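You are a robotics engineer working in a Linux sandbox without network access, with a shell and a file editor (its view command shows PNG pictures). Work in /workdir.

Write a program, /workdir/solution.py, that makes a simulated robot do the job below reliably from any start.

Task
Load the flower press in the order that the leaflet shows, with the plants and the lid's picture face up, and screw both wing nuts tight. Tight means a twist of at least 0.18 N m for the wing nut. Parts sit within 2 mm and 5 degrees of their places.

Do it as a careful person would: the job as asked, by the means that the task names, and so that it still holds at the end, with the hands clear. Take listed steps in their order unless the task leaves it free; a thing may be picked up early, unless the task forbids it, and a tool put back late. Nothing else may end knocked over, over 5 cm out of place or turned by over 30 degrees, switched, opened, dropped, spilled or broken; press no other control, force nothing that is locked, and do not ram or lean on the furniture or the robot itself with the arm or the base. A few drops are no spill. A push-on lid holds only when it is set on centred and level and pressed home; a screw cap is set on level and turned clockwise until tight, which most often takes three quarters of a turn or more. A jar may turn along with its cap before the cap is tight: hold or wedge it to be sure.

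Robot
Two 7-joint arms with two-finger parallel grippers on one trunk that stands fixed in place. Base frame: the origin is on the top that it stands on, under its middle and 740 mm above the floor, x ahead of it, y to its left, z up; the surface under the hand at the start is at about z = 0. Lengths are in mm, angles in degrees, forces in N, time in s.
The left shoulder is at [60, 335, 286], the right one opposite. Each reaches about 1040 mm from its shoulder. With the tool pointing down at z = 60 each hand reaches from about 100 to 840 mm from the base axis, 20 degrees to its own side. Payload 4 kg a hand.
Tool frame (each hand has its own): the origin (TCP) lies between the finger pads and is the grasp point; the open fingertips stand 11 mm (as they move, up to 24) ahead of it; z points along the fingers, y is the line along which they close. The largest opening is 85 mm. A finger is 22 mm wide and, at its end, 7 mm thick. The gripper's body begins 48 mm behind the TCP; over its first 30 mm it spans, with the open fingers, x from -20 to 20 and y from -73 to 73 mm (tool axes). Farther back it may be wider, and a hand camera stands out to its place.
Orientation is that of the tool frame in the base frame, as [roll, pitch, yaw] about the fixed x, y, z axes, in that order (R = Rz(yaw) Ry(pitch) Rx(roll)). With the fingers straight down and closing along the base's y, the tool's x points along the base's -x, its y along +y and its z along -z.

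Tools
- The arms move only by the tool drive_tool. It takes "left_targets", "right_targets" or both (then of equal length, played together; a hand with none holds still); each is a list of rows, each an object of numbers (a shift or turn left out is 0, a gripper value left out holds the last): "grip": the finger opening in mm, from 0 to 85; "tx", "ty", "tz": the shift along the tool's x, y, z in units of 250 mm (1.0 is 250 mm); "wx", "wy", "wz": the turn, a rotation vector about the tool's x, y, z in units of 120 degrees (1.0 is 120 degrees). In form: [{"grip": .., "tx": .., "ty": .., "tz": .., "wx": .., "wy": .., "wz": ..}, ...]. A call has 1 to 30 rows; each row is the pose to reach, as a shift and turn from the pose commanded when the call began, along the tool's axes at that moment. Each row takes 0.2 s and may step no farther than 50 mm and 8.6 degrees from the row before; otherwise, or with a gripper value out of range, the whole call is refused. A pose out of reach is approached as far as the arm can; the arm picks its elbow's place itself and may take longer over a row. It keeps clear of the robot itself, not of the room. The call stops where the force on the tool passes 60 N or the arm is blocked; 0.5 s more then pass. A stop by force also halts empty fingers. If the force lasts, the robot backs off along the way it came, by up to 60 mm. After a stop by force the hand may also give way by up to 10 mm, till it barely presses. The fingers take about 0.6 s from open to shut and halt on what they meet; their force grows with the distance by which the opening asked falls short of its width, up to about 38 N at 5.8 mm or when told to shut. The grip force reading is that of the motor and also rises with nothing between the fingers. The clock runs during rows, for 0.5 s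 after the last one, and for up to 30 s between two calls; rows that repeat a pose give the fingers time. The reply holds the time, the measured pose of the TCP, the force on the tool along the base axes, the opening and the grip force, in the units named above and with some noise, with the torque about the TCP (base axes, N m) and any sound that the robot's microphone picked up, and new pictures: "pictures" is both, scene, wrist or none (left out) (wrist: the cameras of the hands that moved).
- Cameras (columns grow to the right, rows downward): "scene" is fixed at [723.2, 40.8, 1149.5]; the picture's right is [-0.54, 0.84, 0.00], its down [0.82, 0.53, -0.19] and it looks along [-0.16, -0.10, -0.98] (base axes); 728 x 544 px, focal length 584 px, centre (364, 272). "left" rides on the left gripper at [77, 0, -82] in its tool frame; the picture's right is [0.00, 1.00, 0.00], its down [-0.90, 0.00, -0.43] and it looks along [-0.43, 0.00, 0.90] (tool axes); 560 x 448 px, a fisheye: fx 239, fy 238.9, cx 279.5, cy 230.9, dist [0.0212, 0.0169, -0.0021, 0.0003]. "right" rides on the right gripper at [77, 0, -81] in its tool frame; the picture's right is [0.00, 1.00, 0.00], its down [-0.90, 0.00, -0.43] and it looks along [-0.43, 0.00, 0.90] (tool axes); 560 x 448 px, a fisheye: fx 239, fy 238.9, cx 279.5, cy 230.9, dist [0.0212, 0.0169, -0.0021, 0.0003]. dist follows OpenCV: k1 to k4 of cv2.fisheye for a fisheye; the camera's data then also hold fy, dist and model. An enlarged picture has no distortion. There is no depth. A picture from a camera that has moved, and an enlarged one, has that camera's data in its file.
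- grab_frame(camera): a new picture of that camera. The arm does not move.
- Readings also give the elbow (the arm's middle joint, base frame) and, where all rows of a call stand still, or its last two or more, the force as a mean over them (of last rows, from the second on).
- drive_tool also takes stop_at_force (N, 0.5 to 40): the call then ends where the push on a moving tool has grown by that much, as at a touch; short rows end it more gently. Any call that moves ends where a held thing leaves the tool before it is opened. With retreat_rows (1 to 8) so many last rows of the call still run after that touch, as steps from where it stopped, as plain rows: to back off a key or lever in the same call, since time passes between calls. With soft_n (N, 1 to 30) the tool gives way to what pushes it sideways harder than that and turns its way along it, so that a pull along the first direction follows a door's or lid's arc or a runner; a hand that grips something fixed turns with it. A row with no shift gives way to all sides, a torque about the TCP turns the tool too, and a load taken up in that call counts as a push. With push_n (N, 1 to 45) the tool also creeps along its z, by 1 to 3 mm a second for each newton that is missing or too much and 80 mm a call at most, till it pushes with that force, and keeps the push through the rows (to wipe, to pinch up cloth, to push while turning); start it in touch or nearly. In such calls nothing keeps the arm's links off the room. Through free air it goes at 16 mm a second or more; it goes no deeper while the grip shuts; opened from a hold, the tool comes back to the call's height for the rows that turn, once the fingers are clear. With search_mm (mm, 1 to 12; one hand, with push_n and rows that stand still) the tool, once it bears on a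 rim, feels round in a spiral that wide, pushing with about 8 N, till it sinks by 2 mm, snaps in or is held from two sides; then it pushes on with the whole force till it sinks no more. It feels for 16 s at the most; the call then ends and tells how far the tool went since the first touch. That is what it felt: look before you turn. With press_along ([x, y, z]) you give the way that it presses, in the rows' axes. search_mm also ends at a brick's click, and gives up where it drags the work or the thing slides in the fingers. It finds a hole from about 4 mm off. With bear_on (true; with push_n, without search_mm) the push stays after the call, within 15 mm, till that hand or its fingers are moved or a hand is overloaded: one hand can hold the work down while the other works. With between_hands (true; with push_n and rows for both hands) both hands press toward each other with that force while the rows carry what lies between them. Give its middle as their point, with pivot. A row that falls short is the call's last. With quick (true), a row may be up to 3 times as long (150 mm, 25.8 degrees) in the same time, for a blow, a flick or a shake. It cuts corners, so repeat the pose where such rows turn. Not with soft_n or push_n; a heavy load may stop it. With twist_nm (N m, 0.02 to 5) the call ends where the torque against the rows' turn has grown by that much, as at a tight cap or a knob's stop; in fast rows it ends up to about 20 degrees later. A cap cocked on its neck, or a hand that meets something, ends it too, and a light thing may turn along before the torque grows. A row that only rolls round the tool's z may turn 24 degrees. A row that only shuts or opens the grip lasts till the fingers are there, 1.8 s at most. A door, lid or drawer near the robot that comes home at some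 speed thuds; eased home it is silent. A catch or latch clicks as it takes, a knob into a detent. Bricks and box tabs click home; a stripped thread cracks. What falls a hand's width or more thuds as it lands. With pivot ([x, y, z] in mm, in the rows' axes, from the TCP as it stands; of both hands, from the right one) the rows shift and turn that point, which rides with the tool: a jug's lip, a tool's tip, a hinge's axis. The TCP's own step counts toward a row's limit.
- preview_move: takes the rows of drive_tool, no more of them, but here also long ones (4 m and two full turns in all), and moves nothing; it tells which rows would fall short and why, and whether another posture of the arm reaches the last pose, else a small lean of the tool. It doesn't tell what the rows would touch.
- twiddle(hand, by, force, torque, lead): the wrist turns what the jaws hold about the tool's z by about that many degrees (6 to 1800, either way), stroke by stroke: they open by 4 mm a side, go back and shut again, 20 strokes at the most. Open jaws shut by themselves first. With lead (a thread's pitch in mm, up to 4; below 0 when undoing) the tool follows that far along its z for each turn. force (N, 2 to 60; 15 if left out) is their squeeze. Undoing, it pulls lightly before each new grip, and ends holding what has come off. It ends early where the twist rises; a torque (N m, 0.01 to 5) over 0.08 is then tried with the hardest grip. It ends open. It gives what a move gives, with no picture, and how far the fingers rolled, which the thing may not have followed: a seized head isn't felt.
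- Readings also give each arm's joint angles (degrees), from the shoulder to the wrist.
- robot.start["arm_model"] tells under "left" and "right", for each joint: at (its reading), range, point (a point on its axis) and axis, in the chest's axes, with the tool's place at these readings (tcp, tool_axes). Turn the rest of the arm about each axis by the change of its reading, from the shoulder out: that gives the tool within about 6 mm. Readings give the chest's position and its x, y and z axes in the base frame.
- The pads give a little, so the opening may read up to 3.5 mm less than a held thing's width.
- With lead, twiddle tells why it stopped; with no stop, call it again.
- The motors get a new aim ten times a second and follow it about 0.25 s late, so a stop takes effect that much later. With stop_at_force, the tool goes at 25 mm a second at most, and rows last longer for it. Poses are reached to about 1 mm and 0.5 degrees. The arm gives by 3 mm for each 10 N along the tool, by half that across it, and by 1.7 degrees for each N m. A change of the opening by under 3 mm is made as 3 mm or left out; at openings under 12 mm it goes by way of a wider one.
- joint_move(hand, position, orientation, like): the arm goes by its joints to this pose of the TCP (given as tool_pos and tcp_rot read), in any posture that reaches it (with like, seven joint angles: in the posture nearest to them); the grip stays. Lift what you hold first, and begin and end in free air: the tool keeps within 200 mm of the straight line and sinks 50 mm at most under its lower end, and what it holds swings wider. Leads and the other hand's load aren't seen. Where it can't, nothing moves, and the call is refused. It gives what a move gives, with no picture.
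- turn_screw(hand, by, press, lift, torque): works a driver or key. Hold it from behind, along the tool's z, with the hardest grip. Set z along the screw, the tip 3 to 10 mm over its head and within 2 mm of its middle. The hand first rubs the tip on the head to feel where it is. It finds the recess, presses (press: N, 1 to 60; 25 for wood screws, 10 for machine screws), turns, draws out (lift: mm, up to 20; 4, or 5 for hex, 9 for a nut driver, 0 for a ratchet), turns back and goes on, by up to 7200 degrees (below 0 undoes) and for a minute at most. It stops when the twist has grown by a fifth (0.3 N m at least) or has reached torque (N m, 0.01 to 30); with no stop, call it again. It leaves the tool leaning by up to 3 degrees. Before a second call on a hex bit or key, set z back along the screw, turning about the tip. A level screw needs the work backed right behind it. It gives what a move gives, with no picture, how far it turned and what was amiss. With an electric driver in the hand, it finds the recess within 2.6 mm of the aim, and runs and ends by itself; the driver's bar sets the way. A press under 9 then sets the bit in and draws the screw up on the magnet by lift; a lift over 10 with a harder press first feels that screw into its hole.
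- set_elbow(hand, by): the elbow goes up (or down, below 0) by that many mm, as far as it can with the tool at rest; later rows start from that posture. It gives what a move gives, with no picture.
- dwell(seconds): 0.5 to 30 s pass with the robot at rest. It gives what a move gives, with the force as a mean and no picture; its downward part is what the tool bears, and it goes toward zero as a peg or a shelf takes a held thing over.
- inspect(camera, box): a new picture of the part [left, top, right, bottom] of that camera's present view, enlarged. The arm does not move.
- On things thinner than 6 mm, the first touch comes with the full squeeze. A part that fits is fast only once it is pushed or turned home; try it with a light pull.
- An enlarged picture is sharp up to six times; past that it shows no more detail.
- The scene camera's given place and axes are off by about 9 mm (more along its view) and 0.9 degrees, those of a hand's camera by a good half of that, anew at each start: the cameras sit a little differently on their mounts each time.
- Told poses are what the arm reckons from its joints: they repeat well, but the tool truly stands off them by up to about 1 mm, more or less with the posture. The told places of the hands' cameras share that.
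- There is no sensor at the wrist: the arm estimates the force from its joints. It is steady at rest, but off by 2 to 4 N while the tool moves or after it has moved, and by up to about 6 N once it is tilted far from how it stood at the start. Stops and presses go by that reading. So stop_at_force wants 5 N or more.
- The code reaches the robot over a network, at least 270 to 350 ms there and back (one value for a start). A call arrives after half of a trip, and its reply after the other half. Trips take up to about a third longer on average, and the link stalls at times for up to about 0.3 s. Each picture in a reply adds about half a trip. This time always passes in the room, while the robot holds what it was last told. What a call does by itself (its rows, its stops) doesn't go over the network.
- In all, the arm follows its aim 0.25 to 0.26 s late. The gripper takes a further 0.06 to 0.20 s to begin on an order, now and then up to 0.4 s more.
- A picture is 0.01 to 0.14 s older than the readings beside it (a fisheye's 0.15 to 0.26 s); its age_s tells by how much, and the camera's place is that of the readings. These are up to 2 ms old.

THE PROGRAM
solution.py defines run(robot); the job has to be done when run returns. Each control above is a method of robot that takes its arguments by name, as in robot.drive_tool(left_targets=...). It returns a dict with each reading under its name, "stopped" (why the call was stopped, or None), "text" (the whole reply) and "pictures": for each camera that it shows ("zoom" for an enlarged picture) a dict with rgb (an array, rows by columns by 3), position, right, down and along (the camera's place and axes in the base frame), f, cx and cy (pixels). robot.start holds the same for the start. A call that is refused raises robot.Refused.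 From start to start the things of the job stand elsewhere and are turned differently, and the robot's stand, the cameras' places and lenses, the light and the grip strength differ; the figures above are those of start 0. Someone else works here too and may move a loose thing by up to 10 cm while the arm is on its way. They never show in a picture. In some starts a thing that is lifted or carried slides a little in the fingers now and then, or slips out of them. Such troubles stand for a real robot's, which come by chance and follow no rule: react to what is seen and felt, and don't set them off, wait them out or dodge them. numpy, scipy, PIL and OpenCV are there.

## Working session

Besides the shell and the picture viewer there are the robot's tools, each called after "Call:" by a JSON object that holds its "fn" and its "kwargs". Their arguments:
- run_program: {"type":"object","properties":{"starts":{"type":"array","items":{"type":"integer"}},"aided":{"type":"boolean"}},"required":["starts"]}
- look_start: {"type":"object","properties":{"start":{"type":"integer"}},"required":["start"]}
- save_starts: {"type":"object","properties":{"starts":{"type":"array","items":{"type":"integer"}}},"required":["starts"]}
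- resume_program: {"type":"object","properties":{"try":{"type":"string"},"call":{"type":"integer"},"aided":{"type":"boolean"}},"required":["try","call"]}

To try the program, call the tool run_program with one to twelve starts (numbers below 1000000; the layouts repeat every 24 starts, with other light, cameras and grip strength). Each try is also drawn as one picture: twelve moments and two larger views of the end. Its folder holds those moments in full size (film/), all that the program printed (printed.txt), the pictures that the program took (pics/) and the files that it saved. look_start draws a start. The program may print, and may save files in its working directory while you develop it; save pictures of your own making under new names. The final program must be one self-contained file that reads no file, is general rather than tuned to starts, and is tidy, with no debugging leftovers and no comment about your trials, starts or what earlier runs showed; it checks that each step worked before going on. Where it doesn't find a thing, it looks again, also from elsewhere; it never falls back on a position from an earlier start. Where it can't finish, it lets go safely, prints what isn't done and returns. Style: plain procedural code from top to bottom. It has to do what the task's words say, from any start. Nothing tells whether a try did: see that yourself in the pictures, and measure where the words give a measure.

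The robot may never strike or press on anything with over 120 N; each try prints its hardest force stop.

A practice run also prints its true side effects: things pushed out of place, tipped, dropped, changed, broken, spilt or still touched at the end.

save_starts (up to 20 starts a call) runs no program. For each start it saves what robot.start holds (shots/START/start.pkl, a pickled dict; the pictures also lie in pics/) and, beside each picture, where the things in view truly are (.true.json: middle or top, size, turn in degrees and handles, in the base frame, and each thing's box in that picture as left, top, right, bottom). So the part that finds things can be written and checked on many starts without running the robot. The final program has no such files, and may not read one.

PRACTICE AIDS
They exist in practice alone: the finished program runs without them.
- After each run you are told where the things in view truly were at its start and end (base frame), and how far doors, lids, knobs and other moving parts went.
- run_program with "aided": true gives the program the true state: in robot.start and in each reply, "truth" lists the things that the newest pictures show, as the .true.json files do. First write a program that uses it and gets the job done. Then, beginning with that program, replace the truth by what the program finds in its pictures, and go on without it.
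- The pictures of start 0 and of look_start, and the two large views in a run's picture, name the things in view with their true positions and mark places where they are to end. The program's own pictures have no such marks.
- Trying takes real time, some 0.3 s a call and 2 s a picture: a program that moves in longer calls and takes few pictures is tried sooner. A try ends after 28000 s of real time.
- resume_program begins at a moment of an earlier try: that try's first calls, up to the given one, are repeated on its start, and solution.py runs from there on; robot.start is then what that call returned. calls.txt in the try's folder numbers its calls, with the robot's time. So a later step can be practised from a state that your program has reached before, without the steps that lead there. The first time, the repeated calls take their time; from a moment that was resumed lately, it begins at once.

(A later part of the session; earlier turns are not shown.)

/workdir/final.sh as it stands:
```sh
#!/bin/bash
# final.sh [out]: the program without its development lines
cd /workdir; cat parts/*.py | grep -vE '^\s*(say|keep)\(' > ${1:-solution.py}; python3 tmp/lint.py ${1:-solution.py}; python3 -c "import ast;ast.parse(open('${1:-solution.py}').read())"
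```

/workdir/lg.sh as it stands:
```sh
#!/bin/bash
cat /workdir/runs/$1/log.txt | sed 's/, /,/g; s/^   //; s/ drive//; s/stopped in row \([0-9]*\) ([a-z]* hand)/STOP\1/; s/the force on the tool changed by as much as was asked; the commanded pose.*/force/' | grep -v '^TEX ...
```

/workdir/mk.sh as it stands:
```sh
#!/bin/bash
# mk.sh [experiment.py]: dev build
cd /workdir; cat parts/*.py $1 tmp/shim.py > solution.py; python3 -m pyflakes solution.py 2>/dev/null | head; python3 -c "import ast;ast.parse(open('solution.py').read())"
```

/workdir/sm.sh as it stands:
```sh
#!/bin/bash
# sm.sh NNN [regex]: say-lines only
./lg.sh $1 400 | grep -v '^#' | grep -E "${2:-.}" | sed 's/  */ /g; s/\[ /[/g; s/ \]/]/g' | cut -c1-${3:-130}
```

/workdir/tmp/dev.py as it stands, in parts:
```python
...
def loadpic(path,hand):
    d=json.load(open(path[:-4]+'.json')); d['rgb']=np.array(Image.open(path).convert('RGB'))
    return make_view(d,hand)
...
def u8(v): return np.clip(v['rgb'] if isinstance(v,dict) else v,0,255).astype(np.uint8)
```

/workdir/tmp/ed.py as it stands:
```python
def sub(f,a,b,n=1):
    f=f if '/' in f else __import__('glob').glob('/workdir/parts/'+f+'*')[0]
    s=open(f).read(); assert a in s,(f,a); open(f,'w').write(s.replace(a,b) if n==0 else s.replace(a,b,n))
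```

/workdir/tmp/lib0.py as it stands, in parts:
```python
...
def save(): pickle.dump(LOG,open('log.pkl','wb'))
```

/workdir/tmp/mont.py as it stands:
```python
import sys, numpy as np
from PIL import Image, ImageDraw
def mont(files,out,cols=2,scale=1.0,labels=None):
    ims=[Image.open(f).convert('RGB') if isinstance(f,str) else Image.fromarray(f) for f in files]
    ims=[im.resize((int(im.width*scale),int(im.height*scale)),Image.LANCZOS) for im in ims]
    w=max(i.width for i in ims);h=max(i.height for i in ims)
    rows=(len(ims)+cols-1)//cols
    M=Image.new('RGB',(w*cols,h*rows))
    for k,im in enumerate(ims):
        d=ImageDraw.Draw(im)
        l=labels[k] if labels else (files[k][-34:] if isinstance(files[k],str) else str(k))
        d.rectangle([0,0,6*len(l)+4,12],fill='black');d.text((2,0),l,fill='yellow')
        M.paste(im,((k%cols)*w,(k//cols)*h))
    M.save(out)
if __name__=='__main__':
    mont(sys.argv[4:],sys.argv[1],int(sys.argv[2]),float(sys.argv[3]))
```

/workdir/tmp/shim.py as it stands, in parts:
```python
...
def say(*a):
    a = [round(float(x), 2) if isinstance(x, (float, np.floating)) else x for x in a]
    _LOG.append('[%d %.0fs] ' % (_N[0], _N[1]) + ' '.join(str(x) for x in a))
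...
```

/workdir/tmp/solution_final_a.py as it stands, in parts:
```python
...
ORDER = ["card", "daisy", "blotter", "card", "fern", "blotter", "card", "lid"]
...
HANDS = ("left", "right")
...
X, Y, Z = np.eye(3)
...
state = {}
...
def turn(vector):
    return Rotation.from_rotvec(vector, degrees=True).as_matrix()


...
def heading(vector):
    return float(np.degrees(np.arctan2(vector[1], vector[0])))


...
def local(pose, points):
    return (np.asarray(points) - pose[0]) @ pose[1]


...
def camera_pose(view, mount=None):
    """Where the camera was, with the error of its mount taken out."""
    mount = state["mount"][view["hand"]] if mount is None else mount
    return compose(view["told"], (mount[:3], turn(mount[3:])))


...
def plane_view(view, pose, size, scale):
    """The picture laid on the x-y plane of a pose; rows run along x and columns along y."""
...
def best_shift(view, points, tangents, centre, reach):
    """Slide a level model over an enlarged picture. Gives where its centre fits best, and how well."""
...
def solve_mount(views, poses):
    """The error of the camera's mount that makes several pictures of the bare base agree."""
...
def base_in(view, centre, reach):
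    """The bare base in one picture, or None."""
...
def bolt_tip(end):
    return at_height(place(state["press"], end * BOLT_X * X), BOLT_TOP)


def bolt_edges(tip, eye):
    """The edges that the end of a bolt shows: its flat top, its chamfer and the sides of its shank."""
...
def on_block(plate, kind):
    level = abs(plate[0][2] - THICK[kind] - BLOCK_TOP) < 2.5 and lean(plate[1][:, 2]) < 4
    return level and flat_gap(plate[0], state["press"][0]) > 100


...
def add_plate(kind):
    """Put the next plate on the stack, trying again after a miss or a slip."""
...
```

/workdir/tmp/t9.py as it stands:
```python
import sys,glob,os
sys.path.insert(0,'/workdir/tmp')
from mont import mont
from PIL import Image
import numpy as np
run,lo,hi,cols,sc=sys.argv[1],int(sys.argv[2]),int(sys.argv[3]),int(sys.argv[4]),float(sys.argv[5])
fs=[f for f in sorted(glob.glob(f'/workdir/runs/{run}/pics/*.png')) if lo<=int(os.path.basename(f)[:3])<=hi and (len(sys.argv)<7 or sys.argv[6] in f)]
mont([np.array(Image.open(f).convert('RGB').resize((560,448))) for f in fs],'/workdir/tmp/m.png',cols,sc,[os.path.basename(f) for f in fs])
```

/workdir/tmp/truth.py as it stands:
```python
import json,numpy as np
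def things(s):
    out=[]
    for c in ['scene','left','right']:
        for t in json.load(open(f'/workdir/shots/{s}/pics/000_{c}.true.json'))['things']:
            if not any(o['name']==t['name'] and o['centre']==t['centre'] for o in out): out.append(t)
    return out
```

View /workdir/tmp/m.png

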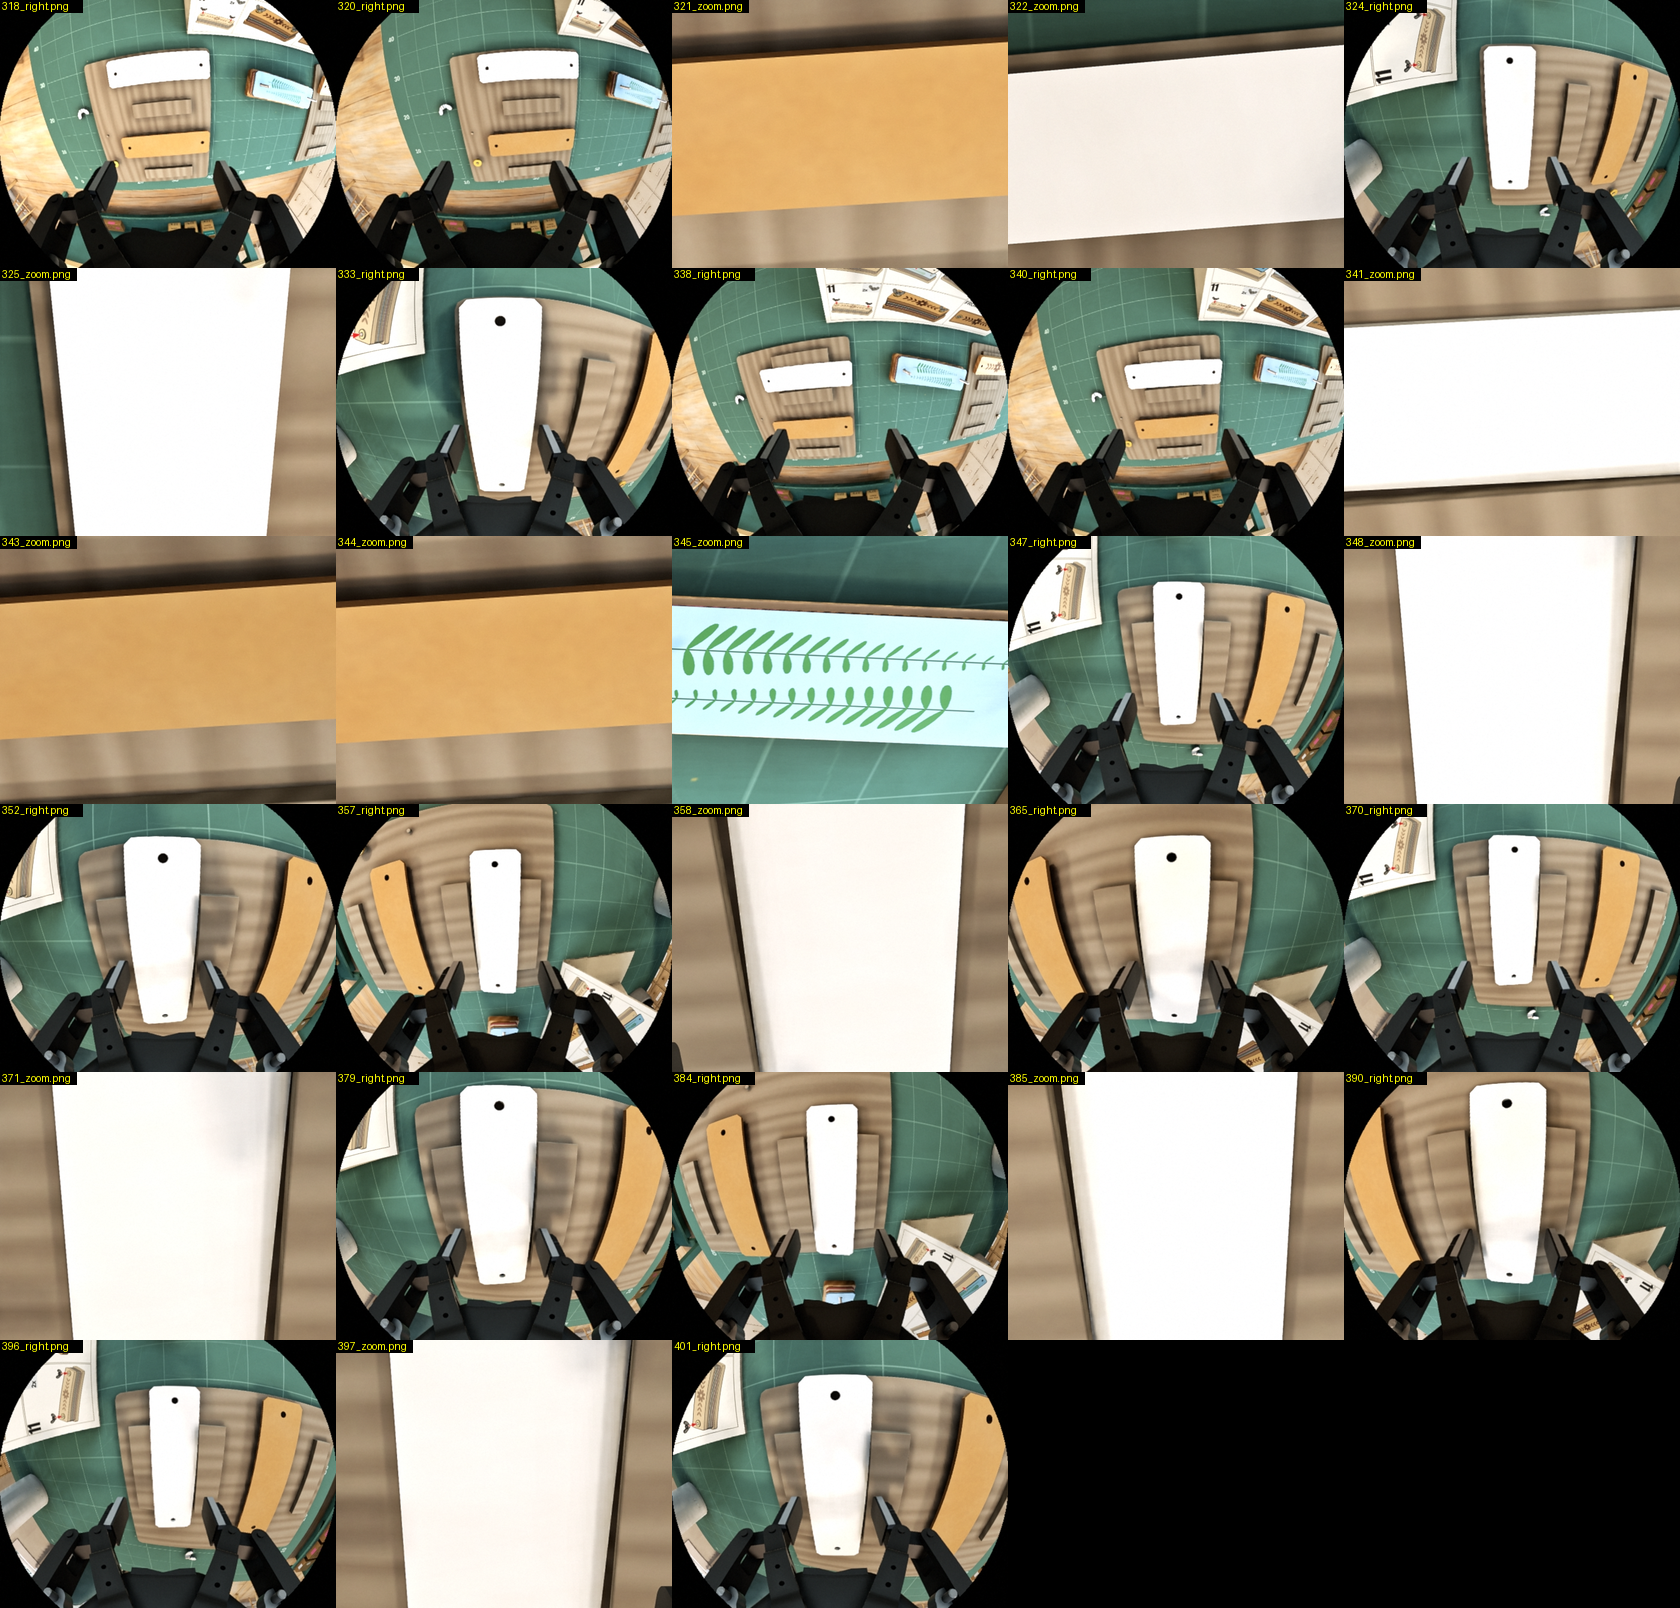

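```bash
cd /workdir && cat tmp/e14.py tmp/shim.py tmp/ed.py; ls parts; grep -n "missed" parts/*.py; ls runs/044_start142/pics | grep -E '^(035|050|333)'
```

```text
_begin = begin
def begin(robot):
    class R:
        def __getattr__(s, n): return getattr(robot, n)
    r = R(); r.start = dict(robot.start, pictures={h: robot.grab_frame(camera=h)["pictures"][h] for h in HANDS})
    _begin(r)
def do_job(todo):
    state["mount"] = {'left': np.array([-0.8 , -3.5 , -9.03, -0.25,  0.21,  0.55]), 'right': np.array([-2.3 , -4.46,  6.42, -0.38,  0.03,  0.11])}
    state["press"] = (np.array([453.5, 90.5, 14.0]), turn(120.5 * Z)); state["stack"] = list(ORDER); state["fitted"] = {"washer": [1, -1], "nut": [1]}
    sight_bolt("right", 108)
    pose = upright_nut("right", np.array([474, 43, 60.]))
    say("RESULT", pose)

# ---- dev shim
import pickle, traceback
np.set_printoptions(suppress=True, linewidth=200, precision=2)
_LOG = []
_KEEP = []
def say(*a):
    a = [round(float(x), 2) if isinstance(x, (float, np.floating)) else x for x in a]
    _LOG.append('[%d %.0fs] ' % (_N[0], _N[1]) + ' '.join(str(x) for x in a))
_N = [0, 0.0]
def keep(tag, *things):
    def small(t):
        if isinstance(t, dict) and 'rgb' in t:
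            return dict(t, rgb=cv2.imencode('.png', t['rgb'].astype(np.uint8))[1])
        if isinstance(t, list): return [small(u) for u in t]
        return t
    _KEEP.append((tag, _N[0], {h: m.copy() for h, m in state['mount'].items()}, [small(t) for t in things]))
class _Spy:
    def __init__(s, r): s._r = r; s.start = r.start; s.Refused = r.Refused
    def __getattr__(s, name):
        f = getattr(s._r, name)
        def g(**kw):
            r = f(**kw); _N[0] += 1
            if 'time_s' in r: _N[1] = r['time_s']
            if 'truth' in r: state['truth'] = r['truth']
            if 'left_tool_pos' in r:
                hs = [h for h in HANDS if h + '_targets' in kw or kw.get('hand') == h] or HANDS
                extra = {k: v for k, v in kw.items() if not k.endswith('_targets')}
                for h in hs:
                    _LOG.append('   #%d %s %s %s %s F%s M%s w%s/%s J%s %s %s' % (_N[0], name[:5], h[0], r[h + '_tool_pos'], r[h + '_tcp_rot'], r[h + '_force'], r[h + '_moment'], r[h + '_gripper_width'], r[h + '_finger_force'], [int(round(a)) for a in r[h + '_joint angles']], extra or '', r['stopped'] or ''))
                odd = [l for l in r['text'].split('\n') if not l.startswith(('left_', 'right_', 'chest', 'time_s', 'left joints allow', 'right joints allow'))]
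                if odd: _LOG.append('   TEXT ' + ' | '.join(odd))
            return r
        return g
_run = run
def run(robot):
    try:
        _run(_Spy(robot))
    except Exception:
        _LOG.append(traceback.format_exc()); print(traceback.format_exc()[-600:])
    open('log.txt', 'w').write('\n'.join(_LOG) + '\n')
    pickle.dump((state.get('seat'), _KEEP), open('keep.pkl', 'wb'))
def sub(f,a,b,n=1):
    f=f if '/' in f else __import__('glob').glob('/workdir/parts/'+f+'*')[0]
    s=open(f).read(); assert a in s,(f,a); open(f,'w').write(s.replace(a,b) if n==0 else s.replace(a,b,n))
10_head.py
20_geom.py
30_motion.py
40_cam.py
45_look.py
50_plates.py
60_calib.py
65_press.py
70_stack.py
72_small.py
74_grasp.py
76_washer.py
78_nut.py
80_screw.py
90_run.py
parts/70_stack.py:43:    """The cheapest of options that begin with a cost and a grasp; one that is like a grasp that missed costs more."""
parts/70_stack.py:47:                  for other in state["missed"]]
parts/70_stack.py:243:    state["missed"].append(grasp)
parts/74_grasp.py:80:    state["missed"].append(grasp)
parts/90_run.py:9:    state.update(plates=[], stack=[], fitted={kind: [] for kind in MIDDLE}, missed=[], busy="right", holding=[])
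035_right.json
035_right.png
050_zoom.json
050_zoom.png
333_right.json
333_right.png
```

```bash
cd /workdir && cat > tmp/t10.py <<'E'
from dev import *
D='/workdir/runs/044_start142/pics/'
for hand,wide,zs,end in (('left',[8,10,13,15,19,22],[24,27,29,31],-1),('right',[35,38,40,43,45,48],[50,53,55,57],1)):
    views=[loadpic(D+f'{n:03d}_{hand}.png',hand) for n in wide]
    poses=[base_in(v,np.array([461,22,14.]),60) for v in views]
    ok=[i for i,p in enumerate(poses) if p is not None]
    m,base,w=solve_mount([views[i] for i in ok],[poses[i] for i in ok])
    state['mount'][hand]=m; state['press']=base
    g=bolt_tip(end); sl=[];tp=[]
    for n in zs:
        v=loadpic(D+f'{n:03d}_zoom.png',hand)
        tip,sc=best_shift(v,*bolt_edges(g,camera_pose(v)[0]),g,6)
        ray=tip-camera_pose(v)[0]; sl.append(ray[:2]/ray[2]); tp.append(tip[:2])
    sl,tp=sl-np.mean(sl,axis=0),tp-np.mean(tp,axis=0)
    rise=np.sum(sl*tp)/np.sum(sl*sl)
    seat=np.column_stack([[0,1,0],[-.9,0,-.43],[-.43,0,.9]])
    m[:3]+=rise*-Z@seat
    print(hand,len(ok),np.round(m,2).tolist(),base[0],heading(base[1][:,0]),w,rise)
v=loadpic(D+'347_right.png','right')
rgb,_,_=plane_view(v,(np.array([440,-263,18.]),np.eye(3)),(200,260),3)
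img=u8(rgb).copy()
for k in range(0,261,10): cv2.line(img,(3*k,0),(3*k,12 if k%50!=30 else 30),(255,0,0))
for k in range(0,201,10): cv2.line(img,(0,3*k),(12 if k%50 else 30,3*k),(255,0,0))
Image.fromarray(img).save('/workdir/tmp/m.png')
E
cd tmp && python3 t10.py
```

```text
left 6 [1.87, -4.15, 0.5, -0.21, 0.03, -0.21] [460.86  22.51  14.  ] 81.54714322264205 0.571074567474386 1.1213480191389822
right 6 [2.77, 2.32, -0.99, -0.32, 0.08, 0.14] [461.14  22.61  14.  ] 81.33367468435164 0.5251973600124953 1.6369714680113392
```

View /workdir/tmp/m.png

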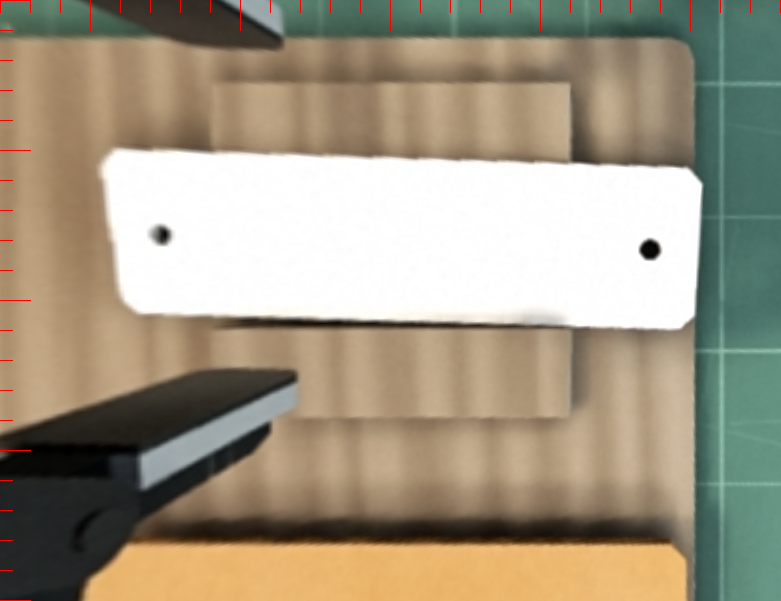

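```bash
cd /workdir && python3 - <<'E'
import sys; sys.path.insert(0,'tmp')
from ed import sub
sub('70','''    options = []
    for places, pitches in (((-8, 0, -16, 10, -24, 20, -32, 30), (0, 6, 12, 18, 24)),
                            ((55, -55, 75, -75), (0, 12, 18, 24, -24, -40))):
''','''    choices = [((-8, 0, -16, 10, -24, 20, -32, 30), (0, 6, 12, 18, 24)), ((55, -55, 75, -75), (0, 12, 18, 24, -24, -40))]
    if len(state["missed"]) % 4 > 1 and not on_block(plate, kind):
        # A plate that has dropped between two blocks of a board can only be taken by an end.
        choices.insert(0, ((84, -84), (0, 6, 12, 18)))
    options = []
    for places, pitches in choices:
''')
sub('70','''            state["taken from"] = state["aim"][hand]
            if abs(local(seen''','''            state["taken from"], state["missed"] = state["aim"][hand], []
            if abs(local(seen''')
E
cat > tmp/e15.py <<'E'
_begin = begin
def begin(robot):
    class R:
        def __getattr__(s, n): return getattr(robot, n)
    r = R(); r.start = dict(robot.start, pictures={h: robot.grab_frame(camera=h)["pictures"][h] for h in HANDS})
    _begin(r)
def do_job(todo):
    state["mount"] = {'left': np.array([1.87, -4.15, 0.5, -0.21, 0.03, -0.21]), 'right': np.array([2.77, 2.32, -0.99, -0.32, 0.08, 0.14])}
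    state["press"] = (np.array([431.0, 27.0, 14.0]), turn(82 * Z)); state["stack"] = list(ORDER[:5]); state["shifted"] = np.array([-30., 5, 0])
    for kind in ORDER[5:7]:
        ok = add_plate(kind)
        say("RESULT", kind, ok)
        if not ok: return
        state["stack"].append(kind)
E
./mk.sh tmp/e15.py; awk 'length>122' parts/*.py | grep -vE '^\s*(say|keep)\(' | head
```

```text
(no output)
```

Call:
{"fn": "resume_program", "kwargs": {"try": "044_start142", "call": 297}}

```text
start 142: the program ran to its end; ended at 692 s after 153 calls; force stops 0; side effects: none; picture: runs/045_start142/film.png
truly, at the start (base frame, mm): flower press base middle [461.0, 22.0, 30.0], turned 81.0 degrees; corrugated card middle [464.0, -263.0, 20.0], turned 90.0 degrees; daisy sheet middle [628.0, -263.0, 20.0], turned 90.0 degrees; blotter middle [382.0, -263.0, 20.0], turned 90.0 degrees; corrugated card middle [628.0, 263.0, 20.0], turned 90.0 degrees; fern sheet middle [464.0, 263.0, 20.0], turned 90.0 degrees; blotter middle [546.0, 263.0, 20.0], turned 90.0 degrees; corrugated card middle [546.0, -263.0, 20.0], turned 90.0 degrees; press lid middle [404.0, 273.0, 22.0], turned 90.0 degrees; brass washer middle [590.0, -396.0, 20.0], turned 90.0 degrees; brass washer middle [590.0, 396.0, 20.0], turned 90.0 degrees; wing nut middle [453.0, -450.0, 7.0], turned 110.0 degrees; wing nut middle [433.0, 426.0, 7.0], turned 20.0 degrees; fern sheet board middle [505.0, 290.0, 11.0], turned 90.0 degrees; daisy sheet board middle [505.0, -290.0, 11.0], turned 90.0 degrees; flower press leaflet middle [224.0, 12.0, 133.0], turned 89.0 degrees
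truly, at the end (base frame, mm): flower press base middle [431.0, 27.0, 30.0], turned 82.0 degrees; corrugated card middle [431.0, 27.0, 16.0], turned 82.0 degrees; daisy sheet middle [431.0, 27.0, 19.0], turned 81.0 degrees; blotter middle [430.0, 27.0, 32.0], turned 82.0 degrees; corrugated card middle [431.0, 26.0, 26.0], turned 82.0 degrees; fern sheet middle [431.0, 27.0, 29.0], turned 82.0 degrees; blotter middle [431.0, 27.0, 22.0], turned 82.0 degrees; corrugated card middle [431.0, 28.0, 36.0], turned 82.0 degrees; press lid middle [404.0, 273.0, 22.0], turned 90.0 degrees; brass washer middle [590.0, -396.0, 20.0], turned 90.0 degrees; brass washer middle [590.0, 396.0, 20.0], turned 90.0 degrees; wing nut middle [461.0, -448.0, 6.0], turned 115.0 degrees; wing nut middle [433.0, 426.0, 7.0], turned 20.0 degrees; fern sheet board middle [505.0, 290.0, 11.0], turned 90.0 degrees; daisy sheet board middle [505.0, -290.0, 11.0], turned 90.0 degrees
Not done: card, daisy, blotter, card, fern, blotter, card, lid, left washer, right washer, left nut, right nut, last check of the nuts.
```

```bash
cd /workdir && ./sm.sh 045_start142 . 130 | head -70; python3 tmp/t9.py 045_start142 0 999 5 0.55 right
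```

```text
[7 469s] plate blotter [420.49 -258.26 18.47] 88.34 10.09
[8 469s] plate card [546.29 -262.73 22.98] 89.76 3.37
[11 477s] close blotter [420.41 -258.16 17.28] 88.29 9.23 1.0
[11 477s] grasp [421.14 -266.16 33.46] 88.28 4.62 60.0
[18 487s] between -3.78 [0.16 -0.03 -0.21] 1.0
[18 487s] MISSED 64.4
[24 498s] close blotter [420.63 -257.44 17.86] 88.4 9.29 1.0
[24 498s] grasp [421.83 -249.27 33.92] -91.63 4.69 60.0
[30 507s] between -3.4 [-0.08 0.04 -0.45] 1.0
[30 507s] MISSED 64.4
[36 517s] close blotter [420.84 -256.99 18.66] 88.44 10.31 1.0
[36 517s] grasp [419.58 -340.82 35.42] 88.41 5.18 60.0
[43 528s] between 6.14 [0.36 -0.8 -1.05] 1.0
[51 542s] close blotter [417.43 -296.66 17.62] 89.35 11.13 1.0
[54 546s] close blotter [417.66 -296.51 17.41] 89.36 10.88 1.0
[54 546s] grasp [418.64 -304.56 33.17] 89.37 5.44 60.0
[58 552s] between -4.37 [0.1 -0.45 -0.19] 1.0
[58 552s] MISSED 64.7
[64 563s] close blotter [417.68 -296.11 17.57] 89.56 10.87 1.0
[64 563s] grasp [418.81 -288.05 33.32] -90.45 5.44 60.0
[69 571s] between -4.24 [-0.01 0.12 -0.29] 1.0
[69 571s] MISSED 64.4
[75 582s] close blotter [418.35 -295.7 18.24] 89.81 11.45 1.0
[75 582s] grasp [419.17 -379.59 34.5] 89.79 5.73 60.0
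[80 589s] between 5.96 [0.23 -0.33 -0.47] 1.0
[88 604s] close blotter [416.69 -386.23 15.86] 91.82 5.62 1.0
[91 608s] close blotter [416.73 -386.32 15.2] 91.89 5.42 1.0
[91 608s] grasp [417.36 -395.97 32.73] 91.94 5.42 60.0
[97 617s] between 7.24 [-0.09 -0.77 0.67] 1.0
[101 624s] bolt [0.01 -1.09 0.] 0.74
[103 627s] bolt [1.25 -0.56 0.] 0.78
[103 627s] spacing 164.7
[106 627s] held blotter [5.25 1.06 15.46] [-0.09 0.26 0.4] 1.0
[114 639s] held blotter [5.28 0.72 15.12] [-0.79 0.23 0.45] 0.98
[114 639s] entered True
[114 639s] ends [51.69 52.75]
[118 645s] seated blotter blotter
[119 645s] bolt [0.27 -0.54 0.] 0.64
[120 645s] bolt [-0.1 0.12 0.] 0.73
[120 645s] RESULT blotter True
[123 650s] close card [546.09 -262.56 22.6] 89.93 0.11 1.0
[123 650s] grasp [546.08 -270.58 35.93] 89.93 0.11 60.0
[129 659s] between 6.32 [-0.03 -0.74 0.1] 0.96
[133 666s] bolt [0.27 0.07 0.] 0.72
[135 668s] bolt [-0.21 -0.08 0.] 0.77
[135 668s] spacing 163.79
[138 668s] held card [7.22 1. 13.74] [-0.27 -0.02 0.] 0.97
[146 680s] held card [7.41 0.79 13.59] [0.23 0.04 0.05] 0.98
[146 680s] entered True
[146 680s] ends [52.53 51.56]
[150 686s] seated card card
[151 686s] bolt [0.15 -0.15 0.] 0.67
[152 686s] bolt [0.28 0.26 0.] 0.77
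[152 686s] RESULT card True
[153 692s] END ['card','daisy','blotter','card','fern','blotter','card','lid','left washer','right washer','left nut','right nut',
```

View /workdir/tmp/m.png

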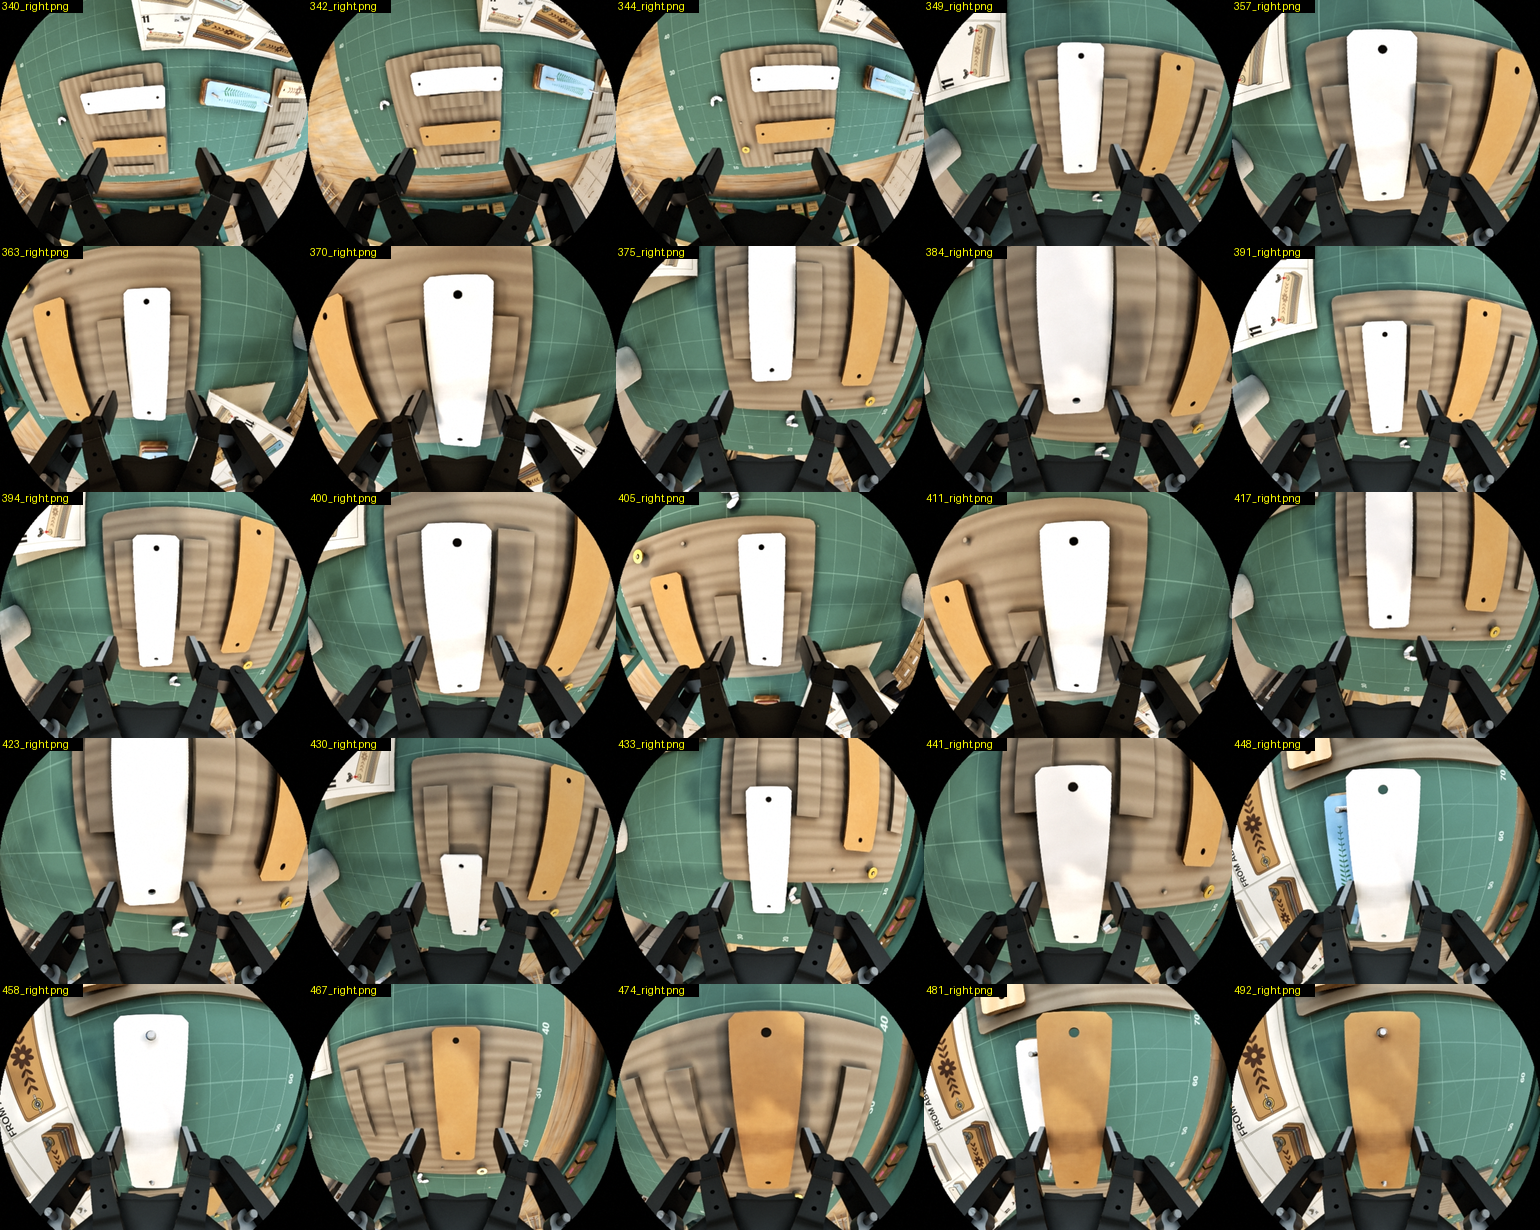

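```bash
cd /workdir && ./final.sh tmp/final.py | tail -1 && ./mk.sh
```

```text
['aim', 'busy', 'fitted', 'holding', 'joints', 'lens', 'missed', 'models', 'moment', 'mount', 'plates', 'pose', 'press', 'refusals', 'robot', 'seat', 'shifted', 'squeeze', 'stack', 'taken from', 'tip', 'width']
```

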